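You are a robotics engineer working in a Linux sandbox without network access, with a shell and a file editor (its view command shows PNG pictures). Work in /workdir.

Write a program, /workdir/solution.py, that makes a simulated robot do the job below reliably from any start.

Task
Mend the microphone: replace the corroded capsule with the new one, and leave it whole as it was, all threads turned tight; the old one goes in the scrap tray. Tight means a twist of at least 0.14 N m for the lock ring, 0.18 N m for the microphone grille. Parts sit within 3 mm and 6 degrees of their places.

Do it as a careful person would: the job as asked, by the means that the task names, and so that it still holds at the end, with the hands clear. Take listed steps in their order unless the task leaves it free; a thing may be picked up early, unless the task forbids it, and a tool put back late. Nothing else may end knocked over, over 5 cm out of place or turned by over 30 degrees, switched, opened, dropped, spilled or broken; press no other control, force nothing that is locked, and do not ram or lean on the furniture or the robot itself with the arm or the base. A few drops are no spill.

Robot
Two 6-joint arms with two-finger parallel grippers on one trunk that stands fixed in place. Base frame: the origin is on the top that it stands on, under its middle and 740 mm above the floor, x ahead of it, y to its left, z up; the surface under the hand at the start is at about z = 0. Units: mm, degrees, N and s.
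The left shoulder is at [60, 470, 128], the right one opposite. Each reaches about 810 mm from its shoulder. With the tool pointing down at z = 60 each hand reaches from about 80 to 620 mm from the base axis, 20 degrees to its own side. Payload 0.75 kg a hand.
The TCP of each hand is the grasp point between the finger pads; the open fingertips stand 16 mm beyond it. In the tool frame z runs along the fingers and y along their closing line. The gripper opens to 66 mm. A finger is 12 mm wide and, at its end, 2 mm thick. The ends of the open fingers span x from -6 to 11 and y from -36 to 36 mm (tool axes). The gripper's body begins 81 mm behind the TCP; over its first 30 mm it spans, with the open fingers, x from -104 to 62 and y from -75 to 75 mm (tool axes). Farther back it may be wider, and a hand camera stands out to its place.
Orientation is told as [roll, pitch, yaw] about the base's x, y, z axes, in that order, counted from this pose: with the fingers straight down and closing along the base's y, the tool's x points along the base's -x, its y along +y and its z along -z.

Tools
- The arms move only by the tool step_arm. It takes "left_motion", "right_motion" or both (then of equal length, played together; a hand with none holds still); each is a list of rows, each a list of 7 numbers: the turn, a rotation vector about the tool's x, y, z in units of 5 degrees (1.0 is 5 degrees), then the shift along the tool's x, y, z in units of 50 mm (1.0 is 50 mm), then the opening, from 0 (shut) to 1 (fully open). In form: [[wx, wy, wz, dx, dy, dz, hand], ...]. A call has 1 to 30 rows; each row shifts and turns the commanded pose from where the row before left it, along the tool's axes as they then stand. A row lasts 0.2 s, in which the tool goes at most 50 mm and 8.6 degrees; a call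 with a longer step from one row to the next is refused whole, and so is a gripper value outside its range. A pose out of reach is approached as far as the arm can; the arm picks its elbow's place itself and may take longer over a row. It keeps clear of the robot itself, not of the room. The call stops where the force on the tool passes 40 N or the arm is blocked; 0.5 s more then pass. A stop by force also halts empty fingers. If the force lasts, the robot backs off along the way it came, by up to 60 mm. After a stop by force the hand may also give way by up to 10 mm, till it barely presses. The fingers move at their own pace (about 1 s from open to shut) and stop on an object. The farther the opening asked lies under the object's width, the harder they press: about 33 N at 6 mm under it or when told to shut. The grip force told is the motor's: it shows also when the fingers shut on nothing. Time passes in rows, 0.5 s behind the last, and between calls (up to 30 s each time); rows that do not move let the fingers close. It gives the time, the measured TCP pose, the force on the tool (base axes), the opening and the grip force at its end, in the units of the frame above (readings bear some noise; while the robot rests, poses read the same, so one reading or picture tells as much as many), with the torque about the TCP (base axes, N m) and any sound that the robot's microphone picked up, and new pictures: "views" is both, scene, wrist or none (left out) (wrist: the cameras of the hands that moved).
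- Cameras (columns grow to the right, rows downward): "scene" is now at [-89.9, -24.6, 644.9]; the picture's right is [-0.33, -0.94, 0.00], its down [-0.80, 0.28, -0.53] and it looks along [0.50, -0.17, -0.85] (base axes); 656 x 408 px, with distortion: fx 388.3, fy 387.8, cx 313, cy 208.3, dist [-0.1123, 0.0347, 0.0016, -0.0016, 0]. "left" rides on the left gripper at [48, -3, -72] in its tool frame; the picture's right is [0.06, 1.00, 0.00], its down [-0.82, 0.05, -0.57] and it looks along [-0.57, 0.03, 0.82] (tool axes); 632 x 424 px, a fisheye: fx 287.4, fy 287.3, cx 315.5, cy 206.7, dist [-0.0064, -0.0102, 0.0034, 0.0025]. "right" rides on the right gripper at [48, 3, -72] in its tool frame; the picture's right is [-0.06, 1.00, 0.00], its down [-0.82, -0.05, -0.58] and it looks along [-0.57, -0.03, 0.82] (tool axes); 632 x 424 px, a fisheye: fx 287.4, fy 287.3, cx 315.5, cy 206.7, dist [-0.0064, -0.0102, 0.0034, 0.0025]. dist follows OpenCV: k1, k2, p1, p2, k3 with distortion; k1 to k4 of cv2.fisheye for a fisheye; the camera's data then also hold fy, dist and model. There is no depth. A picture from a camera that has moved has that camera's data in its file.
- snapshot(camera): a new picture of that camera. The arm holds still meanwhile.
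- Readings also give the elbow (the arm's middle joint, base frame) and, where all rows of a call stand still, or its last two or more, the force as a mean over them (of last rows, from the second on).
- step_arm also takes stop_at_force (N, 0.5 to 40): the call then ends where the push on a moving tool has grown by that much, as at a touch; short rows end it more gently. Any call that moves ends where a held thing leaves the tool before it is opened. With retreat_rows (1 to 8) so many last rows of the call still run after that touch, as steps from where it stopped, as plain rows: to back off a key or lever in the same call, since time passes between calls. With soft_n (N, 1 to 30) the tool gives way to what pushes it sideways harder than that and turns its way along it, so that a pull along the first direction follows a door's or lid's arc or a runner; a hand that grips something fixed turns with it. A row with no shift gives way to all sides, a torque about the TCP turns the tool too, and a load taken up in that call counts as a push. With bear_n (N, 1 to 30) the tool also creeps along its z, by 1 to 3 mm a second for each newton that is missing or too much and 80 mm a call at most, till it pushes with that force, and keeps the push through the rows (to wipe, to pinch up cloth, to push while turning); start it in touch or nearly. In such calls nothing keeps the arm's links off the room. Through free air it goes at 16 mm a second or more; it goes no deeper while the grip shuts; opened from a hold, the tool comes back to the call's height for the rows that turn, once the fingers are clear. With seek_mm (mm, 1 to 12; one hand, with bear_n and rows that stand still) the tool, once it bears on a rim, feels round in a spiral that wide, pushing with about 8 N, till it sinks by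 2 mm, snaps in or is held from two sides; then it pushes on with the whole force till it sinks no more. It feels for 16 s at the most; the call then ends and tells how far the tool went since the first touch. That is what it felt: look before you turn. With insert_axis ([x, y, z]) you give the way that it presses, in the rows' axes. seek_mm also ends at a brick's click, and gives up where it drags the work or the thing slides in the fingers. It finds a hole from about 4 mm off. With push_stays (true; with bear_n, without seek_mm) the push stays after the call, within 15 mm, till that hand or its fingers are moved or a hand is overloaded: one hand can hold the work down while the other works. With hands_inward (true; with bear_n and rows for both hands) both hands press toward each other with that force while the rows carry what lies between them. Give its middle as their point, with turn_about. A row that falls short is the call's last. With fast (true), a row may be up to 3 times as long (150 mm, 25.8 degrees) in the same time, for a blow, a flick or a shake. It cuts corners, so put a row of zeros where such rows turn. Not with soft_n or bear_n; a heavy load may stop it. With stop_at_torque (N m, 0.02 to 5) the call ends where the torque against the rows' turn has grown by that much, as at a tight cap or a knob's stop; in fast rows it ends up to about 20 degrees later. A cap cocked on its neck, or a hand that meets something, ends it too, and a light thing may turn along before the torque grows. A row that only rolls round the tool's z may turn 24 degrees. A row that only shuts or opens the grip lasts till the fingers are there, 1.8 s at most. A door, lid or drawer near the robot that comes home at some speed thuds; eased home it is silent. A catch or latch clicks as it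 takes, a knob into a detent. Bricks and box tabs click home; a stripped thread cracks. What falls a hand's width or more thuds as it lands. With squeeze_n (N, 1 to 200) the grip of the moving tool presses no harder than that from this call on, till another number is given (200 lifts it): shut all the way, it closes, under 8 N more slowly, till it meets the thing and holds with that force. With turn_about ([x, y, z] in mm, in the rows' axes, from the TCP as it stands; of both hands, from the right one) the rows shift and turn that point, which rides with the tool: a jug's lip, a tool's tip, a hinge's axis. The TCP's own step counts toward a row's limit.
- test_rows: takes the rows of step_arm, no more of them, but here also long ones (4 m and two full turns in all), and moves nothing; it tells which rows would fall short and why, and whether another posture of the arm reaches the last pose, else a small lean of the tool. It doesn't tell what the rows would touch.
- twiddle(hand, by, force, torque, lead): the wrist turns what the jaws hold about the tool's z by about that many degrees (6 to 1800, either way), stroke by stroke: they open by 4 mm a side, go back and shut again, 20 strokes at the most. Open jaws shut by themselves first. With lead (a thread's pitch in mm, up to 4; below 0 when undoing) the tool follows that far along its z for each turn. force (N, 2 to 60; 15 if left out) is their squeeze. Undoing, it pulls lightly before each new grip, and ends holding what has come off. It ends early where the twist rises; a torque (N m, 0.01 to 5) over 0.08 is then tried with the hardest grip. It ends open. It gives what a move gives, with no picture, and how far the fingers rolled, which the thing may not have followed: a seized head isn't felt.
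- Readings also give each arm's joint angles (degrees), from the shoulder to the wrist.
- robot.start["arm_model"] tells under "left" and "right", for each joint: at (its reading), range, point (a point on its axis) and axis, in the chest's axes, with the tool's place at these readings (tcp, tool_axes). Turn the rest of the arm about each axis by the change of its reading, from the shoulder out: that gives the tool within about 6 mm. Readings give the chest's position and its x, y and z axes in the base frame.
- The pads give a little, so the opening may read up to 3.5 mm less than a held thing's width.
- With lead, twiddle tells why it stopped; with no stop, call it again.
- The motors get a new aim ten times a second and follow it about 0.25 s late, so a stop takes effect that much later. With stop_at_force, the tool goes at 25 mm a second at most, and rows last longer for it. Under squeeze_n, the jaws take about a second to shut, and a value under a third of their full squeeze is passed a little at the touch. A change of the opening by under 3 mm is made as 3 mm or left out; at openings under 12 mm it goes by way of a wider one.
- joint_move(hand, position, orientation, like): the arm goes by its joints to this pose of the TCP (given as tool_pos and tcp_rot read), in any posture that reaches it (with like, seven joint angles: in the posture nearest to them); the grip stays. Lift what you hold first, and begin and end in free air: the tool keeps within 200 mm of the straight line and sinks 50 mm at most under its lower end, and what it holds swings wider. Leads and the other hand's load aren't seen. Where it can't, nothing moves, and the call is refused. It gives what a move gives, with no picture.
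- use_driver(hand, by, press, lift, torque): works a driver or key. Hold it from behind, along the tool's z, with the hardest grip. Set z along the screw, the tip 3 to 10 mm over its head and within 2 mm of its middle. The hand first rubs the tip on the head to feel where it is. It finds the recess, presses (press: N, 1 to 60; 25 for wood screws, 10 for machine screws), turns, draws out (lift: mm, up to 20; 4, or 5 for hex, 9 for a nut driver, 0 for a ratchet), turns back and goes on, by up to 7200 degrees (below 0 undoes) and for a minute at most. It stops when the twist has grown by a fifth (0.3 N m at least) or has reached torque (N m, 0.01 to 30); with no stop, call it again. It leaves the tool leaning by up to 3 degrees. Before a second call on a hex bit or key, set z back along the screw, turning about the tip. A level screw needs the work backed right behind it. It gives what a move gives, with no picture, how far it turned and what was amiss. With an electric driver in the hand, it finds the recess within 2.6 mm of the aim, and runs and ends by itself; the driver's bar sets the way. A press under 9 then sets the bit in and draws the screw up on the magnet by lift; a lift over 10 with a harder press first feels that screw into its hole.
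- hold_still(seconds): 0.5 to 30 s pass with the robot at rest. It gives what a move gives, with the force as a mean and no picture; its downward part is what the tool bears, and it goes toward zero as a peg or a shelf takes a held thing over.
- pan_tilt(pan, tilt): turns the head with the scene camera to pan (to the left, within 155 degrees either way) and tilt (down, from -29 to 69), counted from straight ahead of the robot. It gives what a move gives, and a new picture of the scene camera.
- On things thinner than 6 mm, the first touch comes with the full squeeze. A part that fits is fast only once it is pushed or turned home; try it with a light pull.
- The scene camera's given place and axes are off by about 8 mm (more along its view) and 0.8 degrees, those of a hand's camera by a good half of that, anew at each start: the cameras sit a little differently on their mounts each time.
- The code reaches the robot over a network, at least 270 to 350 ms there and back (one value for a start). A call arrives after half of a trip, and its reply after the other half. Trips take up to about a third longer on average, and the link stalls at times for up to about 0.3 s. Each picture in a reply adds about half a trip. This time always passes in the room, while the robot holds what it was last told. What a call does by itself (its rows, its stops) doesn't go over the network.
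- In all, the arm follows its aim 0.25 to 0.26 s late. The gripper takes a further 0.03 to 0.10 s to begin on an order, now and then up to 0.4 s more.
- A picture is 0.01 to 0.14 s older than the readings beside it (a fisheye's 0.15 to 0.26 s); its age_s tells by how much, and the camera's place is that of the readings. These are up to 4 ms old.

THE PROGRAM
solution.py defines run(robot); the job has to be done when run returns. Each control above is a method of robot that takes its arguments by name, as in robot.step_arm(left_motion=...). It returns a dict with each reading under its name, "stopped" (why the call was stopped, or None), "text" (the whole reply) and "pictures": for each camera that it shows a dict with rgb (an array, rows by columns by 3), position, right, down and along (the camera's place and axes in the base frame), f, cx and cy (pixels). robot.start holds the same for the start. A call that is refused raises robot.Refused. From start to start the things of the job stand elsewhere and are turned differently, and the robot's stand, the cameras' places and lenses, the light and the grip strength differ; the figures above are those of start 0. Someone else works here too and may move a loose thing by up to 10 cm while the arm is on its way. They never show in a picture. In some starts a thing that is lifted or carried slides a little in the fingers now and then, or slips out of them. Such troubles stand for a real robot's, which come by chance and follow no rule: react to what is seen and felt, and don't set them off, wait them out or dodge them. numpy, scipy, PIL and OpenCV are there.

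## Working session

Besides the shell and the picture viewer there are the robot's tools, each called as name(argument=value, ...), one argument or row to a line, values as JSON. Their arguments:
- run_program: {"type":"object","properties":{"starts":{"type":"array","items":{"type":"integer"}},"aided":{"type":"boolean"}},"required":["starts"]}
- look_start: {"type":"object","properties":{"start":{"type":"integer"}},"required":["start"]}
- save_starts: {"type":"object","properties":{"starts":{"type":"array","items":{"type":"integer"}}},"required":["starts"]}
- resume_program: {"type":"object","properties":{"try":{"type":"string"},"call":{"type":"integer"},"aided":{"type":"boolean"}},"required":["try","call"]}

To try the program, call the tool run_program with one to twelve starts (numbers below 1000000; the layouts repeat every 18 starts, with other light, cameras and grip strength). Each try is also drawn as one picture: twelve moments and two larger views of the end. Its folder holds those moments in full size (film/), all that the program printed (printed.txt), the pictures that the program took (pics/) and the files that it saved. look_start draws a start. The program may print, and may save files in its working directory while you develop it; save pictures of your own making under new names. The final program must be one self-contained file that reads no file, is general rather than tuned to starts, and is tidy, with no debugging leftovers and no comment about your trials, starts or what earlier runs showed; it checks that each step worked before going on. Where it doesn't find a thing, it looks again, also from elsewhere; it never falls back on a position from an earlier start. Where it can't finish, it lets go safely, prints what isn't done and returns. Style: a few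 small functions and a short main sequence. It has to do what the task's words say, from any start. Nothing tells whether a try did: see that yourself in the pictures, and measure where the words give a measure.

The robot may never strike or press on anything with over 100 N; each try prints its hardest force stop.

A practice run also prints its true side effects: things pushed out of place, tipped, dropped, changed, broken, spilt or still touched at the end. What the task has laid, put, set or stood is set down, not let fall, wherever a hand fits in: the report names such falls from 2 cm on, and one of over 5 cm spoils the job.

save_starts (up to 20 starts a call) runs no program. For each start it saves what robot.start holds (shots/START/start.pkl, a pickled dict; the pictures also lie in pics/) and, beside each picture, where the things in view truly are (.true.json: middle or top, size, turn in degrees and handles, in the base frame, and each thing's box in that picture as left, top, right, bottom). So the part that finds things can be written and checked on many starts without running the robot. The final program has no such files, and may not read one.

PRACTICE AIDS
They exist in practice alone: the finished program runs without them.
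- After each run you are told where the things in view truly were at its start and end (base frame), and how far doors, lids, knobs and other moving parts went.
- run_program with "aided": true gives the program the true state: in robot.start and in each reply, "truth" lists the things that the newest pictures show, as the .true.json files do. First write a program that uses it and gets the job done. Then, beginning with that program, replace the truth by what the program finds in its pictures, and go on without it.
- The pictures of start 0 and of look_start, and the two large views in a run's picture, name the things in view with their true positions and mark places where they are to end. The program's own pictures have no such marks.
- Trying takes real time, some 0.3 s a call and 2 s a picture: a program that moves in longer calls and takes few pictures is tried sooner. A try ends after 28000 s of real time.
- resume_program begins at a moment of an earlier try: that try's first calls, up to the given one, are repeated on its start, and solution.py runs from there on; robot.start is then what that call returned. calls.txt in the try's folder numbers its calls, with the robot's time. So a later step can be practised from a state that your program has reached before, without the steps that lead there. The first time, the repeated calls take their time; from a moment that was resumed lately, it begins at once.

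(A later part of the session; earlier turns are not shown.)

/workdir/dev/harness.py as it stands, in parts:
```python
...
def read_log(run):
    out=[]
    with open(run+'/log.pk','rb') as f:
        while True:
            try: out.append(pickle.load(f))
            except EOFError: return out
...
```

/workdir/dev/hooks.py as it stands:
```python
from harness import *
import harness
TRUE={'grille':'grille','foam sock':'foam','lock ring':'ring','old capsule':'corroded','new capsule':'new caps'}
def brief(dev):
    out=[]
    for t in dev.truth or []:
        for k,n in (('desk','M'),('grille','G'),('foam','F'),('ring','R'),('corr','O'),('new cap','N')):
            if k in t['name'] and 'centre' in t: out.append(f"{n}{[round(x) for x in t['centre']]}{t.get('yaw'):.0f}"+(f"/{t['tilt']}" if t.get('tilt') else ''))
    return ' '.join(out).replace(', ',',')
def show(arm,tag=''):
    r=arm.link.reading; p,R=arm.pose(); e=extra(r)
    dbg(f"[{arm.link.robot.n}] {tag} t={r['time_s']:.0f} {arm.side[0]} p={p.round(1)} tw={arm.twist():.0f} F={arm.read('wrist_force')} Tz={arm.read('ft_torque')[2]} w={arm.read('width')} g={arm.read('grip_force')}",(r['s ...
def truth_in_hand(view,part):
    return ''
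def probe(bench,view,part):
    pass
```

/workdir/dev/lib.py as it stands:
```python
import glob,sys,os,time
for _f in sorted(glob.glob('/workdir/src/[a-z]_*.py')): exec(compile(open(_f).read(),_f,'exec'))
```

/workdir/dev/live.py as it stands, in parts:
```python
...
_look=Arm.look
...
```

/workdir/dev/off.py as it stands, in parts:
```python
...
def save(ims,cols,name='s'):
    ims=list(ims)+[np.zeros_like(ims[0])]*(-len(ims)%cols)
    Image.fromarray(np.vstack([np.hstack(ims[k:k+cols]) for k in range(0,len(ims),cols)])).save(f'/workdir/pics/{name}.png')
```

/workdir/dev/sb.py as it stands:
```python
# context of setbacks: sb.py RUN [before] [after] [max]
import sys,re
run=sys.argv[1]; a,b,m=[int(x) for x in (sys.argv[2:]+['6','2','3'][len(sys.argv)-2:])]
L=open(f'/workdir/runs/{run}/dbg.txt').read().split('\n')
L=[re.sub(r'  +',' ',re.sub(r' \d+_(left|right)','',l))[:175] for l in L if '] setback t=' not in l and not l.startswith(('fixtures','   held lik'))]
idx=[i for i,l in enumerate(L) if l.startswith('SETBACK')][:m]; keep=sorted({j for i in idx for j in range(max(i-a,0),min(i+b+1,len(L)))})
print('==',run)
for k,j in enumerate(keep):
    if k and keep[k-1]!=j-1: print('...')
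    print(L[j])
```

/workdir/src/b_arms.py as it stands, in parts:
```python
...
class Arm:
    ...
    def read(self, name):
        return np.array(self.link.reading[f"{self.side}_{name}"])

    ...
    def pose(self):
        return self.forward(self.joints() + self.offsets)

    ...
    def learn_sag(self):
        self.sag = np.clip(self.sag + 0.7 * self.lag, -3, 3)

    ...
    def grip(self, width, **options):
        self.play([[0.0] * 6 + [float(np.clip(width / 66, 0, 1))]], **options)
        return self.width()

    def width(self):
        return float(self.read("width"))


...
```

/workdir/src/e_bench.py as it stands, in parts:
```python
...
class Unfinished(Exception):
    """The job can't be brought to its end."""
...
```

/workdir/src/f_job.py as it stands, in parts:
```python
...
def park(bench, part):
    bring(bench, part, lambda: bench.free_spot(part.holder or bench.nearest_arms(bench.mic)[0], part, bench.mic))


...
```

```bash
cd /workdir; python3 dev/sb.py 026_start9 5 3; python3 dev/sb.py 026_start6 5 2 6 | grep -v 'blob\|^ \[' ; python3 dev/sb.py 026_start2 4 1 6| grep -v 'blob'; python3 - <<'E'
import sys; sys.path.insert(0,'dev')
from off import *
ims=[]
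for run,ii in (('026_start11',(312,315,329)),('026_start0',(413,208,427))):
    log=read_log('runs/'+run)
    for i in ii:
        for c,p in log[i][2]['pictures'].items(): ims.append(cv2.resize(np.array(Image.open(p['file']).convert('RGB'))[20:300,170:470],None,fx=1.6,fy=1.6,interpolation=cv2.INTER_CUBIC))
save(ims,3)
E
```

```text
== 026_start9
 inspect new capsule [124. 36. 0.] -> 0.38 [118. 29. 8.5] [0. 0. 1.]
CARRY new capsule right 0 [118. 29. 8.5] [0. 0. 1.] -> [154.46 -84.77 109. ] [0. 0. 1.]
 [176] M[152,-82,60]-86 N[117,33,18]-14 F[294,-38,15]-115 R[277,-238,7]-108 G[290,-137,34]-46 O[145,-229,22]-106
 part new capsule likeness 0.39 [116.6 29. 8.5] [0. 0. 1.] moved [-1.4 0. ]
 edges 0.48 [116.79 28.84 8.5 ]
SETBACK the new capsule isn't where it was
 [181] M[152,-82,60]-86 N[117,33,18]-14 F[294,-38,15]-115 G[290,-137,34]-46 O[145,-229,22]-106
 rest new capsule crisp 1.0 [(0.44, array([118. , 29. , 8.5]), array([0., 0., 1.])), (-0.11, array([121. , 29. , 47.5]), array([ 0., 0., -1.])), (-0.01, array([105.88, 50.8 , 
 inspect new capsule [118. 29. 8.5] -> 0.44 [118. 29. 8.5] [0. 0. 1.]
...
CARRY foam sock right 0 [296.23 -40.09 0. ] [0. 0. 1.] -> [154.78 -84.8 126. ] [0. 0. 1.]
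 [273] M[152,-82,60]-86 N[152,-82,127]37 F[294,-38,15]-115 G[290,-137,34]-46 O[145,-229,22]-106
 part foam sock likeness 0.8 [294.83 -41.49 0. ] [0. 0. 1.] moved [-1.4 -1.4]
 edges 0.78 [296.3 -40.16 0. ]
[277] closed on foam sock t=499 r p=[295.7 -40.4 22.9] tw=-17 F=[-0.5 -0.3 0.7] Tz=-0.01 w=27.9 g=2.2 stopped in row 1 (right hand): the held thing left the tool; 
SETBACK the fingers missed the foam sock
 [282] M[152,-82,60]-86 N[152,-82,127]37 F[294,-37,15]-109 R[152,-82,119]-80 G[290,-137,34]-46 O[145,-229,22]-106
 [286] M[152,-82,60]-86 N[152,-82,127]37 F[294,-37,15]-109 G[290,-137,34]-46 O[145,-229,22]-106
 [290] M[152,-82,60]-86 N[152,-82,127]37 F[294,-37,15]-109 R[152,-82,119]-80 G[290,-137,34]-46 O[145,-229,22]-106
...
CARRY foam sock right 0 [296.3 -40.16 0. ] [0. 0. 1.] -> [154.78 -84.8 126. ] [0. 0. 1.]
 [294] M[152,-82,60]-86 N[152,-82,127]37 F[294,-37,15]-109 G[290,-137,34]-46 O[145,-229,22]-106
 part foam sock likeness 0.8 [296.3 -40.16 0. ] [0. 0. 1.] moved [0. 0.]
 edges 0.8 [296.37 -39.19 0. ]
[298] closed on foam sock t=542 r p=[295.5 -41. 21.8] tw=-17 F=[-2.3 -5.4 1.5] Tz=0.06 w=32.2 g=1.6 
SETBACK a move was stopped: stopped in row 1 (right hand): the held thing left the tool; the commanded pose is now the measured one
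 [300] M[152,-82,60]-86 N[152,-82,127]37 F[292,-41,20]-109/1 G[290,-137,34]-46 O[145,-229,22]-106
 in hand foam sock 0.78 shift [ 0.34 -0.26 3.66] pitch 3.0 ('true-tcp', array([-1.88, 2.95, -6.57]), 1)
CARRY foam sock right 0 [296.37 -39.19 0. ] [0. 0. 1.] -> [154.78 -84.8 126. ] [0. 0. 1.]
== 026_start6
CARRY foam sock right 0 [297.86 -16.46 126. ] [0. 0. 1.] -> [ 300. -248. 0.] [0. 0. 1.]
 mic [296.8 -15.63] moved [-1.05 0.83] 0.81
 mounted foam sock 0 likeness 0.77 edges 0.98 [ 0.84 1.13 -2.62]
[86] closed on foam sock t=172 r p=[296.8 -15.2 156.5] tw=4 F=[-4.3 -8. 0.5] Tz=-0.02 w=35.0 g=4.0 
SETBACK a move was stopped: stopped in row 6 (right hand): the held thing left the tool; the commanded pose is now the measured one
...
[157] entry t=319 r p=[ 306.2 -238.3 33.8] tw=-24 F=[1.2 0.1 2.6] Tz=0.02 w=32.3 g=0.5 
[160] lowered 0.0 t=322 r p=[ 306.1 -238.6 21.4] tw=-23 F=[-2. -1.1 4. ] Tz=0.05 w=32.6 g=1.2 
 part foam sock likeness 0.94 [ 300. -240. 0.] [0. 0. 1.] moved [0. 0.]
 edges 0.52 [ 298.86 -240.11 0. ]
SETBACK the foam sock isn't where it was
...
CARRY foam sock right 0 [ 299. -240. 8.5] [0. 0. 1.] -> [ 300. -240. 0.] [0. 0. 1.]
 part foam sock likeness 0.85 [ 299. -240. 8.5] [0. 0. 1.] moved [0. 0.]
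 edges 0.95 [ 299.16 -238.73 8.5 ]
[184] closed on foam sock t=368 r p=[ 298.3 -240. 32.7] tw=2 F=[ 3.8 3.2 -2.6] Tz=0.03 w=32.6 g=1.7 
SETBACK a move was stopped: stopped in row 1 (right hand): the held thing left the tool; the commanded pose is now the measured one
 in hand foam sock 0.6 shift [-2.78 0.44 4.68] pitch -5.4 ('true-tcp', array([ 3.59, 2.51, -17.89]), 180)
...
[191] entry t=379 r p=[ 299.5 -240.7 36.7] tw=2 F=[1.4 0.3 2.3] Tz=0.03 w=32.3 g=0.4 
[194] lowered 0.0 t=382 r p=[ 299.3 -241. 24.3] tw=2 F=[-0.3 -0.9 10. ] Tz=0.02 w=32.6 g=1.6 
 part foam sock likeness 0.94 [ 302.8 -235.8 0. ] [0. 0. 1.] moved [2.8 4.2]
 edges 0.51 [ 303.26 -236.77 0. ]
SETBACK the foam sock isn't where it was
...
CARRY foam sock right 0 [ 300. -239. 8.5] [0. 0. 1.] -> [ 300. -240. 0.] [0. 0. 1.]
 part foam sock likeness 0.84 [ 298.6 -239. 8.5] [0. 0. 1.] moved [-1.4 0. ]
 edges 0.96 [ 299.93 -238.82 8.5 ]
[217] closed on foam sock t=427 r p=[ 300.6 -239.1 32.1] tw=2 F=[ 0. -0.1 0.2] Tz=0.05 w=28.6 g=18.0 
SETBACK the fingers missed the foam sock
...
 inspect foam sock [ 299.93 -238.82 8.5 ] -> 0.92 [ 299.93 -239.82 29.5 ] [ 0. 0. -1.]
CARRY foam sock right 135 [ 299.93 -239.82 29.5 ] [ 0. 0. -1.] -> [ 304.12 -225.84 18.1 ] [-0.28 -0.96 0. ]
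 part foam sock likeness 0.99 [ 299.93 -238.42 29.5 ] [ 0. 0. -1.] moved [0. 1.4]
[241] closed on foam sock t=474 r p=[ 297.9 -245.7 20.7] tw=143 F=[ 3.2 0.2 -0.5] Tz=0.05 w=32.6 g=1.2 
SETBACK no hand pose suits the foam sock
 in hand foam sock 0.55 shift [-3.47 -0.11 5.44] pitch -9.5 ('true-tcp', array([ 6.31, 7.72, -4.62]), 179)
== 026_start2
 part foam sock likeness 0.88 [299.04 208.67 8.5 ] [0. 0. 1.] moved [-1.4 1.4]
 edges 0.97 [298.78 209.47 8.5 ]
[308] closed on foam sock t=545 l p=[298.3 210.3 30.2] tw=-1 F=[ 1.7 -1.8 1.9] Tz=0.02 w=32.1 g=1.2 
 [312] M[172,16,60]-118 N[172,16,127]-123 F[243,215,27]-83/90 R[172,16,119]-171 G[121,154,34]-74 O[229,-182,22]-129
SETBACK the foam sock slipped out
...
CARRY foam sock left 90 [258.61 216.05 25.6 ] [-0.99 -0.14 0. ] -> [281.92 223.12 26.6 ] [-0.94 0.33 0. ]
 [340] M[172,16,60]-118 N[172,16,127]-123 F[243,215,27]-83/90 G[121,154,34]-74 O[229,-182,22]-129
 part foam sock likeness 0.95 [258.61 216.05 25.6 ] [-0.99 -0.14 0. ] moved [0. 0.]
[344] closed on foam sock t=616 l p=[242.2 213.5 32.9] tw=64 F=[ 0.3 -2. 1.5] Tz=0.0 w=32.9 g=8.2 
SETBACK a move was stopped: stopped in row 1 (left hand): the held thing left the tool; the commanded pose is now the measured one
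 [346] M[172,16,60]-118 N[172,16,127]-123 F[241,218,27]-83/90 G[121,154,34]-74 O[229,-182,22]-129
...
CARRY foam sock left 45 [281.1 219.83 26.6 ] [-0.89 0.46 0. ] -> [280. 220. 8.5] [0. 0. 1.]
 [361] M[172,16,60]-118 N[172,16,127]-123 F[267,229,27]-111/90 R[172,16,119]-171 G[121,154,34]-74 O[229,-182,22]-129
 part foam sock likeness 0.99 [281.1 219.83 26.6 ] [-0.89 0.46 0. ] moved [0. 0.]
[366] closed on foam sock t=651 l p=[261.2 229. 34.5] tw=137 F=[ 2. -2. 0.] Tz=-0.08 w=33.8 g=1.6 
SETBACK a move was stopped: stopped in row 1 (left hand): the held thing left the tool; the commanded pose is now the measured one
 [368] M[172,16,60]-118 N[172,16,127]-123 F[268,227,28]-115/88 G[121,154,34]-74 O[229,-182,22]-129
...
 [382] M[172,16,60]-118 N[172,16,127]-123 F[280,225,24]-118 R[172,16,119]-171 G[121,154,34]-74 O[229,-182,22]-129
 part foam sock likeness 0.86 [280.1 222.45 8.5 ] [0. 0. 1.] moved [ 0. -1.4]
 edges 1.0 [280.42 223.51 8.5 ]
[386] closed on foam sock t=686 l p=[279.7 224.6 29.8] tw=0 F=[ 0.1 -1.2 1.4] Tz=0.05 w=29.4 g=16.3 
SETBACK the fingers missed the foam sock
 [391] M[172,16,60]-118 N[172,16,127]-123 F[281,225,24]-119 R[172,16,119]-171 G[121,154,34]-74 O[229,-182,22]-129
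...
 inspect foam sock [280.42 223.51 8.5 ] -> 0.84 [280.42 222.51 29.5 ] [ 0. 0. -1.]
CARRY foam sock left 135 [280.42 222.51 29.5 ] [ 0. 0. -1.] -> [275.39 209.99 26.6 ] [0.31 0.95 0. ]
 [403] M[172,16,60]-118 N[172,16,127]-123 F[281,225,24]-119 G[121,154,34]-74 O[229,-182,22]-129
 part foam sock likeness 1.06 [284.62 216.91 29.5 ] [ 0. 0. -1.] moved [ 4.2 -5.6]
SETBACK the hand met something on its way to the foam sock
 [410] M[172,16,60]-118 N[172,16,127]-123 F[282,224,24]-118 R[172,16,119]-171 G[121,154,34]-74 O[229,-182,22]-129
```

View /workdir/pics/s.png

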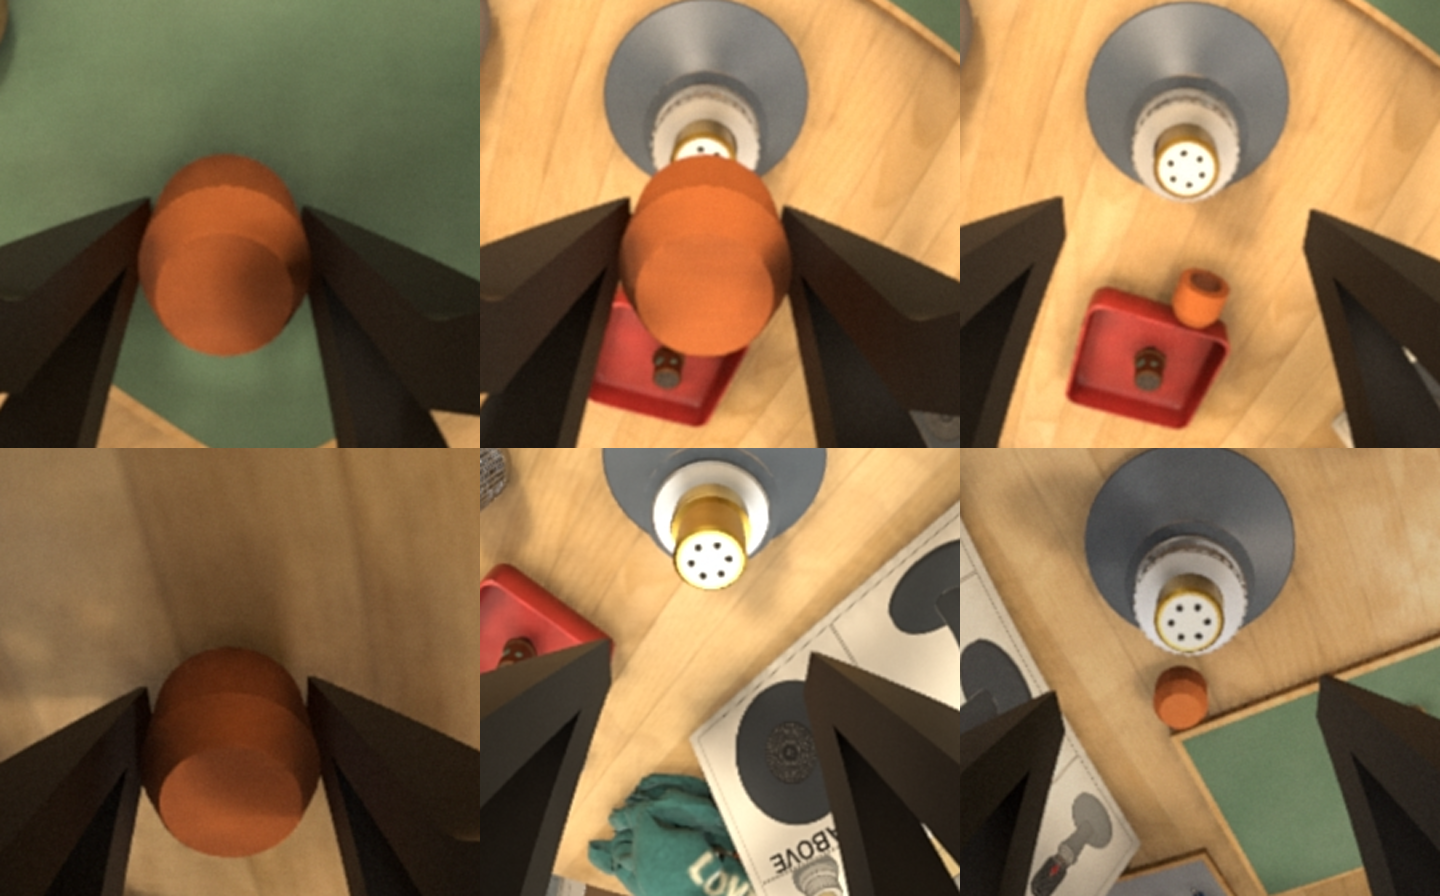

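```bash
cd /workdir; grep -n -B4 'CARRY foam' runs/026_start11/dbg.txt | tail -5 | cut -c1-100; cat > solution.py <<'E'
import sys; sys.path.insert(0,'/workdir/dev')
import live
from live import *
_mount,_lower,_close,_move=live.mount,live.lower,live.close_on,Arm.move
V={}
def F(arm,tag):
    d=arm.link.robot; v=live._look(arm); t={k:[x for x in d.truth if k in x['name'] and 'centre' in x] for k in ('foam','new caps')}
    f=t['foam'][0] if t['foam'] else {}
    dbg(f"X [{d.n}] {tag} p={arm.pose()[0].round(1)} w={arm.width()} g={arm.read('grip_force')} Fz={arm.read('wrist_force')[2]} foam",f.get('centre'),f.get('size'),f.get('tilt'),'cap',t['new caps'][0]['centre'] if t['new caps'] else '')
def move(self,*a,**k):
    for _ in range(4):
        try: return _move(self,*a,**k)
        except Setback as e: dbg('X   stop',self.width(),self.read('grip_force'))
    return np.zeros(3)
def close_on(arm,part,squeeze):
    if part.mounted: return _close(arm,part,squeeze)
    arm.grip(V['shut'],squeeze_n=V['n']); F(arm,'closed'); F(arm,'again')
    return part.width
def lower(arm,p,axes):
    if p[2]<100: return _lower(arm,p,axes)
    F(arm,'entry')
    for z in (16,10,4,0):
        arm.move(p+UP*z,axes,4.0); arm.learn_sag(); F(arm,f'z{z}')
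    return 0
def mount(bench,part):
    if part.name!='foam sock': return _mount(bench,part)
    live.close_on,live.lower,Arm.move=close_on,lower,move
    part.width=33
    for shut,n in ((0,3),(30,20),(0,8),(31.5,20)):
        V.update(shut=shut,n=n); dbg('X VARIANT',V); part.shut=0; part.width=26
        _sh=live.sight_held; live.sight_held=lambda *a:None
        _grip=Arm.grip; Arm.grip=lambda s,w,**k:_grip(s,54 if w==46 else w,**k)
        _pick=live.pick
        def pick(b,a,p,s):
            p.width=34.3; _pick(b,a,p,s)
        live.pick=pick
        _mount(bench,part); live.park(bench,part)
    raise Unfinished('experiment over')
live.mount=mount
def run(robot): live.run(robot,'026_start11',303)
E
```

```text
155-[311] setback t=552 r p=[ 228.7 -332.4  263.3] tw=29 F=[ 0.4 -0.6  0.2] Tz=0.0 w=40.6 g=0.0 stop
156-      [312] 355_left M[196,12,60]-80 N[195,12,127]-117 F[277,178,24]-60 G[107,121,34]-26 O[246,-
157-   held likeness [0.82]
158-   in hand foam sock 0.54 shift [-2.69  0.93  4.03] pitch 5.1 ('true-tcp', array([-0.64,  1.14, 
159:CARRY foam sock left 0 [279.91 174.43   8.5 ] [0. 0. 1.] -> [198.19   9.91 126.  ] [0. 0. 1.]
```

```bash
cd /workdir; ls; ls src dev runs | head -120; wc -l src/*; cat solution.py
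```

```text
dev
pics
runs
shots
solution.py
src
start0
dev:
__pycache__
ba.py
ba2.py
base.py
cache_109582677.pk
cache_73309017.pk
cache_76786702.pk
cache_83093743.pk
cache_85632576.pk
cache_93687581.pk
cache_93687839.pk
calls.py
core.py
drift.py
ex.py
fake.py
geo.py
harness.py
hooks.py
joints.py
kin.py
lib.py
live.py
m1.py
off.py
sb.py
sheet.py
t1.py
t10.py
t11.py
t12.py
t13.py
t2.py
t3.py
t4.py
t5.py
t6.py
t7.py
t8.py
t9.py
u1.py
u2.py
u3.py
u4.py
x15.py

runs:
002_start0
003_start0
003_start11
003_start2
004_start2
005_start14
005_start2
005_start4
005_start9
006_start2
007_start2
008_start2
008_start7
009_start2
010_start2
010_start7
011_start2
012_start2
013_start2
014_start2
015_start2
016_start2
017_start2
018_start2
019_start2
020_start2
021_start0
021_start4
022_start0
023_start0
023_start9
024_start0
024_start1
024_start2
024_start4
025_start4
026_start0
026_start1
026_start11
026_start12
026_start14
026_start2
026_start3
026_start5
026_start6
026_start7
026_start8
026_start9

src:
a_geometry.py
b_arms.py
c_calibration.py
d_vision.py
e_bench.py
f_job.py
  111 src/a_geometry.py
  207 src/b_arms.py
  110 src/c_calibration.py
  209 src/d_vision.py
  189 src/e_bench.py
  311 src/f_job.py
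 1137 total
import sys; sys.path.insert(0,'/workdir/dev')
import live
from live import *
_mount,_lower,_close,_move=live.mount,live.lower,live.close_on,Arm.move
V={}
def F(arm,tag):
    d=arm.link.robot; v=live._look(arm); t={k:[x for x in d.truth if k in x['name'] and 'centre' in x] for k in ('foam','new caps')}
    f=t['foam'][0] if t['foam'] else {}
    dbg(f"X [{d.n}] {tag} p={arm.pose()[0].round(1)} w={arm.width()} g={arm.read('grip_force')} Fz={arm.read('wrist_force')[2]} foam",f.get('centre'),f.get('size'),f.get('tilt'),'cap',t['new caps'][0]['centre'] if t['new caps'] else '')
def move(self,*a,**k):
    for _ in range(4):
        try: return _move(self,*a,**k)
        except Setback as e: dbg('X   stop',self.width(),self.read('grip_force'))
    return np.zeros(3)
def close_on(arm,part,squeeze):
    if part.mounted: return _close(arm,part,squeeze)
    arm.grip(V['shut'],squeeze_n=V['n']); F(arm,'closed'); F(arm,'again')
    return part.width
def lower(arm,p,axes):
    if p[2]<100: return _lower(arm,p,axes)
    F(arm,'entry')
    for z in (16,10,4,0):
        arm.move(p+UP*z,axes,4.0); arm.learn_sag(); F(arm,f'z{z}')
    return 0
def mount(bench,part):
    if part.name!='foam sock': return _mount(bench,part)
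    live.close_on,live.lower,Arm.move=close_on,lower,move
    part.width=33
    for shut,n in ((0,3),(30,20),(0,8),(31.5,20)):
        V.update(shut=shut,n=n); dbg('X VARIANT',V); part.shut=0; part.width=26
        _sh=live.sight_held; live.sight_held=lambda *a:None
        _grip=Arm.grip; Arm.grip=lambda s,w,**k:_grip(s,54 if w==46 else w,**k)
        _pick=live.pick
        def pick(b,a,p,s):
            p.width=34.3; _pick(b,a,p,s)
        live.pick=pick
        _mount(bench,part); live.park(bench,part)
    raise Unfinished('experiment over')
live.mount=mount
def run(robot): live.run(robot,'026_start11',303)
```

```bash
cd /workdir; cat src/a_geometry.py src/b_arms.py
```

```text
from contextlib import suppress
from dataclasses import dataclass

import cv2
import numpy as np
from scipy.optimize import least_squares
from scipy.spatial import cKDTree
from scipy.spatial.transform import Rotation

UP = np.array([0.0, 0.0, 1.0])
JOINTS = [0, 1, 3, 4, 5, 6]
FINGERTIPS = np.array([[8.7, -32.6, 15.8], [8.7, 33.4, 15.8]])
SAFE, HOVER = 205.0, 66.0
LIGHT, MEDIUM = 6, 10
PLAY = np.array([0.08, 0.55, 0.42, 0.12, 0.2, 0.1])


# ---------------------------------------------------------------- geometry

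def turn(vector):
    return Rotation.from_rotvec(vector, degrees=True).as_matrix()


def turn_of(matrix):
    return Rotation.from_matrix(matrix).as_rotvec(degrees=True)


def unit(v):
    return v / np.linalg.norm(v, axis=-1, keepdims=True)


def wrapped(angle):
    return (angle + 180) % 360 - 180


def apart(a, b):
    """Distance as seen from above."""
    return np.linalg.norm((a - b)[..., :2], axis=-1)


def level(p, z):
    return np.array([p[0], p[1], z], float)


def pointing(yaw, lean=0.0, sway=0.0):
    """Tool axes: fingers down, camera facing yaw, then leant ahead and swayed sideways."""
    return turn(UP * yaw) @ np.diag([-1.0, 1.0, -1.0]) @ turn([0, -lean, 0]) @ turn([sway, 0, 0])


def blur(image, sigma):
    return cv2.GaussianBlur(image, (0, 0), sigma)


class View:
    """A picture with its lens and the camera's place."""

    def __init__(self, picture):
        self.lens = picture
        self.rgb = np.asarray(picture["rgb"])
        self.place = np.array(picture["position"], float)
        self.axes = Rotation.from_matrix(np.array([picture[k] for k in ("right", "down", "along")]).T).as_matrix()
        self.focal = np.array([picture["f"], picture.get("fy", picture["f"])])
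        self.centre = np.array([picture["cx"], picture["cy"]])
        self.dist = np.array(picture.get("dist", np.zeros(5)), float)
        self.fisheye = picture.get("model") == "fisheye"

    def pixels(self, points):
        """Where points of the base frame show; far outside the picture if they don't."""
        x, y, z = np.moveaxis((points - self.place) @ self.axes, -1, 0)
        k, r = self.dist, np.hypot(x, y) + 1e-9
        t = np.arctan2(r, z)
        if self.fisheye:
            s = t * np.polyval([*k[3::-1], 1], t * t) / r
            uv = np.stack([x * s, y * s], -1)
        else:
            x, y = x / np.maximum(z, 1), y / np.maximum(z, 1)
            q = x * x + y * y
            s = np.polyval([k[4], k[1], k[0], 1], q)
            uv = np.stack([x * s + 2 * k[2] * x * y + k[3] * (q + 2 * x * x),
                           y * s + 2 * k[3] * x * y + k[2] * (q + 2 * y * y)], -1)
        return np.where((t < 1.08)[..., None], uv * self.focal + self.centre, -1e3)

    def rays(self, pixels):
        d = (np.atleast_2d(pixels) - self.centre) / self.focal
        if self.fisheye:
            r = t = np.linalg.norm(d, axis=1) + 1e-9
            for _ in range(6):
                t = r / np.polyval([*self.dist[3::-1], 1], t * t)
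            local = np.c_[d * (np.sin(t) / r)[:, None], np.cos(t)]
        else:
            d = cv2.undistortPoints(d[:, None], np.eye(3), self.dist)[:, 0]
            local = unit(np.c_[d, np.ones(len(d))])
        return local @ self.axes.T

    def on_level(self, pixels, z):
        rays = self.rays(pixels)
        return self.place + rays * ((z - self.place[2]) / rays[:, 2])[:, None]

    def in_hand(self, points):
        return self.tool[0] + points @ self.tool[1].T

    def sample(self, image, points):
        uv = self.pixels(points).astype(np.float32)
        return cv2.remap(image, uv[..., 0], uv[..., 1], cv2.INTER_LINEAR)


def level_grid(x0, x1, y0, y1, z, step=1.0):
    x, y = np.meshgrid(np.arange(x0, x1, step), np.arange(y0, y1, step), indexing="ij")
    return np.dstack([x, y, np.full(x.shape, float(z))])


# ---------------------------------------------------------------- arms

class Setback(Exception):
    """A step went wrong; it may be tried again after a new look."""


class Arm:
    """One arm. Poses are true ones: the readings corrected by what calibrate() finds."""

    def __init__(self, link, side):
        self.link, self.side, self.sign = link, side, 1 if side == "left" else -1
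        start = link.reading
        model = start["arm_model"][side]
        chest = np.array(start["chest position"])
        self.at = np.array(model["at"])[JOINTS]
        self.limits = np.array(model["range"])[JOINTS]
        self.points = np.array(model["point"])[JOINTS] + chest
        self.hinges = unit(np.array(model["axis"])[JOINTS])
        self.home = np.array(model["tcp"]) + chest, Rotation.from_matrix(np.array(model["tool_axes"]).T).as_matrix()
        self.offsets = np.zeros(6)
        view, (p, axes) = View(start["pictures"][side]), self.read_pose()
        self.mount = axes.T @ (view.place - p), axes.T @ view.axes
        self.aim = p, axes
        self.sag = self.lag = np.zeros(6)
        self.opening = 1.0

    def read(self, name):
        return np.array(self.link.reading[f"{self.side}_{name}"])

    def read_pose(self):
        return self.read("tool_pos"), Rotation.from_euler("xyz", self.read("tcp_rot"), degrees=True).as_matrix() @ pointing(0)

    def forward(self, q, with_slopes=False):
        axes, shift, points, hinges = np.eye(3), np.zeros(3), [], []
        for point, hinge, step in zip(self.points, self.hinges, turn(self.hinges * (q - self.at)[:, None])):
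            points.append(axes @ point + shift)
            hinges.append(axes @ hinge)
            shift, axes = shift + axes @ (point - step @ point), axes @ step
        p, axes = axes @ self.home[0] + shift, axes @ self.home[1]
        if with_slopes:
            return p, axes, np.c_[np.radians(np.cross(hinges, p - np.array(points))), hinges].T
        return p, axes

    def inverse(self, p, axes, q):
        """Joint angles near q for a pose, or None if it is out of reach."""
        for _ in range(60):
            at, facing, slopes = self.forward(q, True)
            miss = np.r_[p - at, turn_of(axes @ facing.T)]
            if abs(miss).max() < 0.01:
                return q
            step = np.linalg.solve(slopes.T @ slopes + 1e-4 * np.eye(6), slopes.T @ miss)
            q = q + step * min(1, 15 / abs(step).max())
        return None

    def joints(self):
        rough = self.read("joint angles")[JOINTS]
        fine = self.inverse(*self.read_pose(), rough)
        return rough if fine is None else fine

    def pose(self):
        return self.forward(self.joints() + self.offsets)

    def place_camera(self, view):
        p, axes = self.forward(view.joints + self.offsets)
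        view.place, view.axes = p + axes @ self.mount[0], axes @ self.mount[1]
        view.tool = p, axes
        return view

    def view(self, reply):
        view = View(reply["pictures"][self.side])
        view.arm, view.joints = self, self.joints()
        return self.place_camera(view)

    def look(self):
        return self.view(self.play([[0.0] * 6 + [self.opening]], views="wrist"))

    def play(self, rows, **options):
        for first in range(0, len(rows), 30):
            reply = self.link.call("step_arm", **{self.side + "_motion": rows[first:first + 30]}, **options)
            if reply["stopped"]:
                self.aim = self.read_pose()
                break
        self.opening = rows[-1][6]
        return reply

    def solve(self, p, axes, bend=22):
        """Joint angles for a pose, within the joints' ranges and with the elbow up and bent, or None."""
        bearing = self.bearing(p)
        twist = wrapped(np.degrees(np.arctan2(-axes[0, 1], axes[1, 1])) - bearing)
        q = self.inverse(p, axes, np.array([-self.sign * bearing, 10, 65, 0, 105, self.sign * twist]))
        if q is not None:
            q = wrapped(q - self.offsets)
            if (q > self.limits[:, 0] + [6, 6, bend, 6, 120, 3]).all() and (q < self.limits[:, 1] - 3).all():
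                return q
        return None

    def bearing(self, p):
        """The direction from the shoulder to a point, as a yaw."""
        return np.degrees(np.arctan2(*(p - self.points[0])[1::-1]))

    def twist(self):
        """How far the hand is turned from the middle of its roll, anticlockwise from above."""
        return self.sign * self.joints()[5]

    def down(self, p, twist=None):
        return pointing(self.bearing(p) + (self.twist() if twist is None else twist) + self.sign * self.offsets[5])

    def rows_to(self, goal, pace=40.0):
        """Rows that take the commanded pose along a straight line to the pose of some joint angles."""
        (start, facing), end = self.aim, self.forward(goal)[0]
        now = self.joints()
        count = int(max(np.linalg.norm(end - start) / pace, 1))
        while True:
            lead = turn_of(facing @ self.forward(now)[1].T)
            way = [turn(lead * (1 - t)) @ self.forward(now + t * (goal - now))[1] for t in np.linspace(0, 1, count + 1)]
            turns = np.array([turn_of(a.T @ b) for a, b in zip(way, way[1:])])
            excess = max(np.linalg.norm(turns, axis=1).max() / 8, np.linalg.norm(end - start) / count / pace)
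            if excess <= 1:
                break
            count = int(count * excess) + 1
        self.aim = end, way[-1]
        return [[*(step / 5).tolist(), *(axes.T @ (end - start) / count / 50).tolist(), self.opening] for step, axes in zip(turns, way)]

    def move(self, p, axes, pace=40.0, goal=None):
        """One straight move that allows for the joints' friction and sag; gives how far it fell short."""
        now = self.joints()
        if goal is None:
            goal = self.inverse(p, axes, now + self.offsets)
            if goal is None:
                raise Setback("a place is out of reach")
            goal = goal - self.offsets
        if self.play(self.rows_to(goal + self.sag + PLAY * np.clip((goal - now) / 0.15, -1, 1), pace))["stopped"]:
            raise Setback("a move was stopped: " + self.link.reading["stopped"])
        self.lag = goal - self.joints()
        return self.pose()[0] - p

    def learn_sag(self):
        self.sag = np.clip(self.sag + 0.7 * self.lag, -3, 3)

    def settle(self, p, axes, within=0.7, tries=6):
        """Close in on a pose, in free air."""
        for _ in range(tries):
            at, facing = self.pose()
            if apart(at, p) < within and abs(at[2] - p[2]) < within + 1.5 and np.linalg.norm(turn_of(facing @ axes.T)) < within + 0.2:
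                return
            self.move(p, axes, 25.0)
            self.learn_sag()

    def descend(self, p, axes, step=12.0):
        """Go straight down in short steps; False as soon as something holds the hand up."""
        top = self.pose()[0][2]
        for z in np.linspace(top, p[2], int(abs(top - p[2]) / step) + 2)[1:]:
            short = self.move(level(p, z), axes, 8.0)[2]
            if short > 8 or short > 2.5 and self.read("wrist_force")[2] > 9:
                return False
            self.learn_sag()
        return True

    def rise(self, z, step=200.0):
        p, axes = self.pose()
        if p[2] < z - 3:
            for height in np.linspace(p[2], z, int((z - p[2]) / step) + 2)[1:]:
                self.move(level(p, height), axes, min(step, 25.0))
                self.learn_sag()

    def travel(self, p, axes):
        """Go to a pose by way of a height that clears everything."""
        over = level(p, max(p[2], SAFE))
        goal = self.solve(over, axes)
        if goal is None:
            raise Setback("a place is out of reach")
        if apart(self.pose()[0], p) > 25 or abs(goal - self.joints()).max() > 30:
            self.rise(SAFE)
            self.move(over, axes, goal=goal)
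            self.learn_sag()
        if np.linalg.norm(self.pose()[0] - p) > 6:
            self.move(p, axes, 25.0)
            self.learn_sag()

    def roll(self, angle, rise=0.0, step=22.0, **options):
        """Turn the hand anticlockwise, as seen from above, about its own axis."""
        count = int(abs(angle) / step) + 1
        p, axes = self.aim
        self.aim = p - axes[:, 2] * rise, axes @ turn([0, 0, -angle])
        return self.play([[0.0, 0.0, -angle / count / 5, 0.0, 0.0, -rise / count / 50, self.opening]] * count, **options)

    def grip(self, width, **options):
        self.play([[0.0] * 6 + [float(np.clip(width / 66, 0, 1))]], **options)
        return self.width()

    def width(self):
        return float(self.read("width"))


class Link:
    """The robot, with its newest readings kept."""

    def __init__(self, robot):
        self.robot, self.reading = robot, robot.start

    def call(self, name, **arguments):
        reply = getattr(self.robot, name)(**arguments)
        if "left_tool_pos" in reply:
            self.reading = reply
        return reply
```

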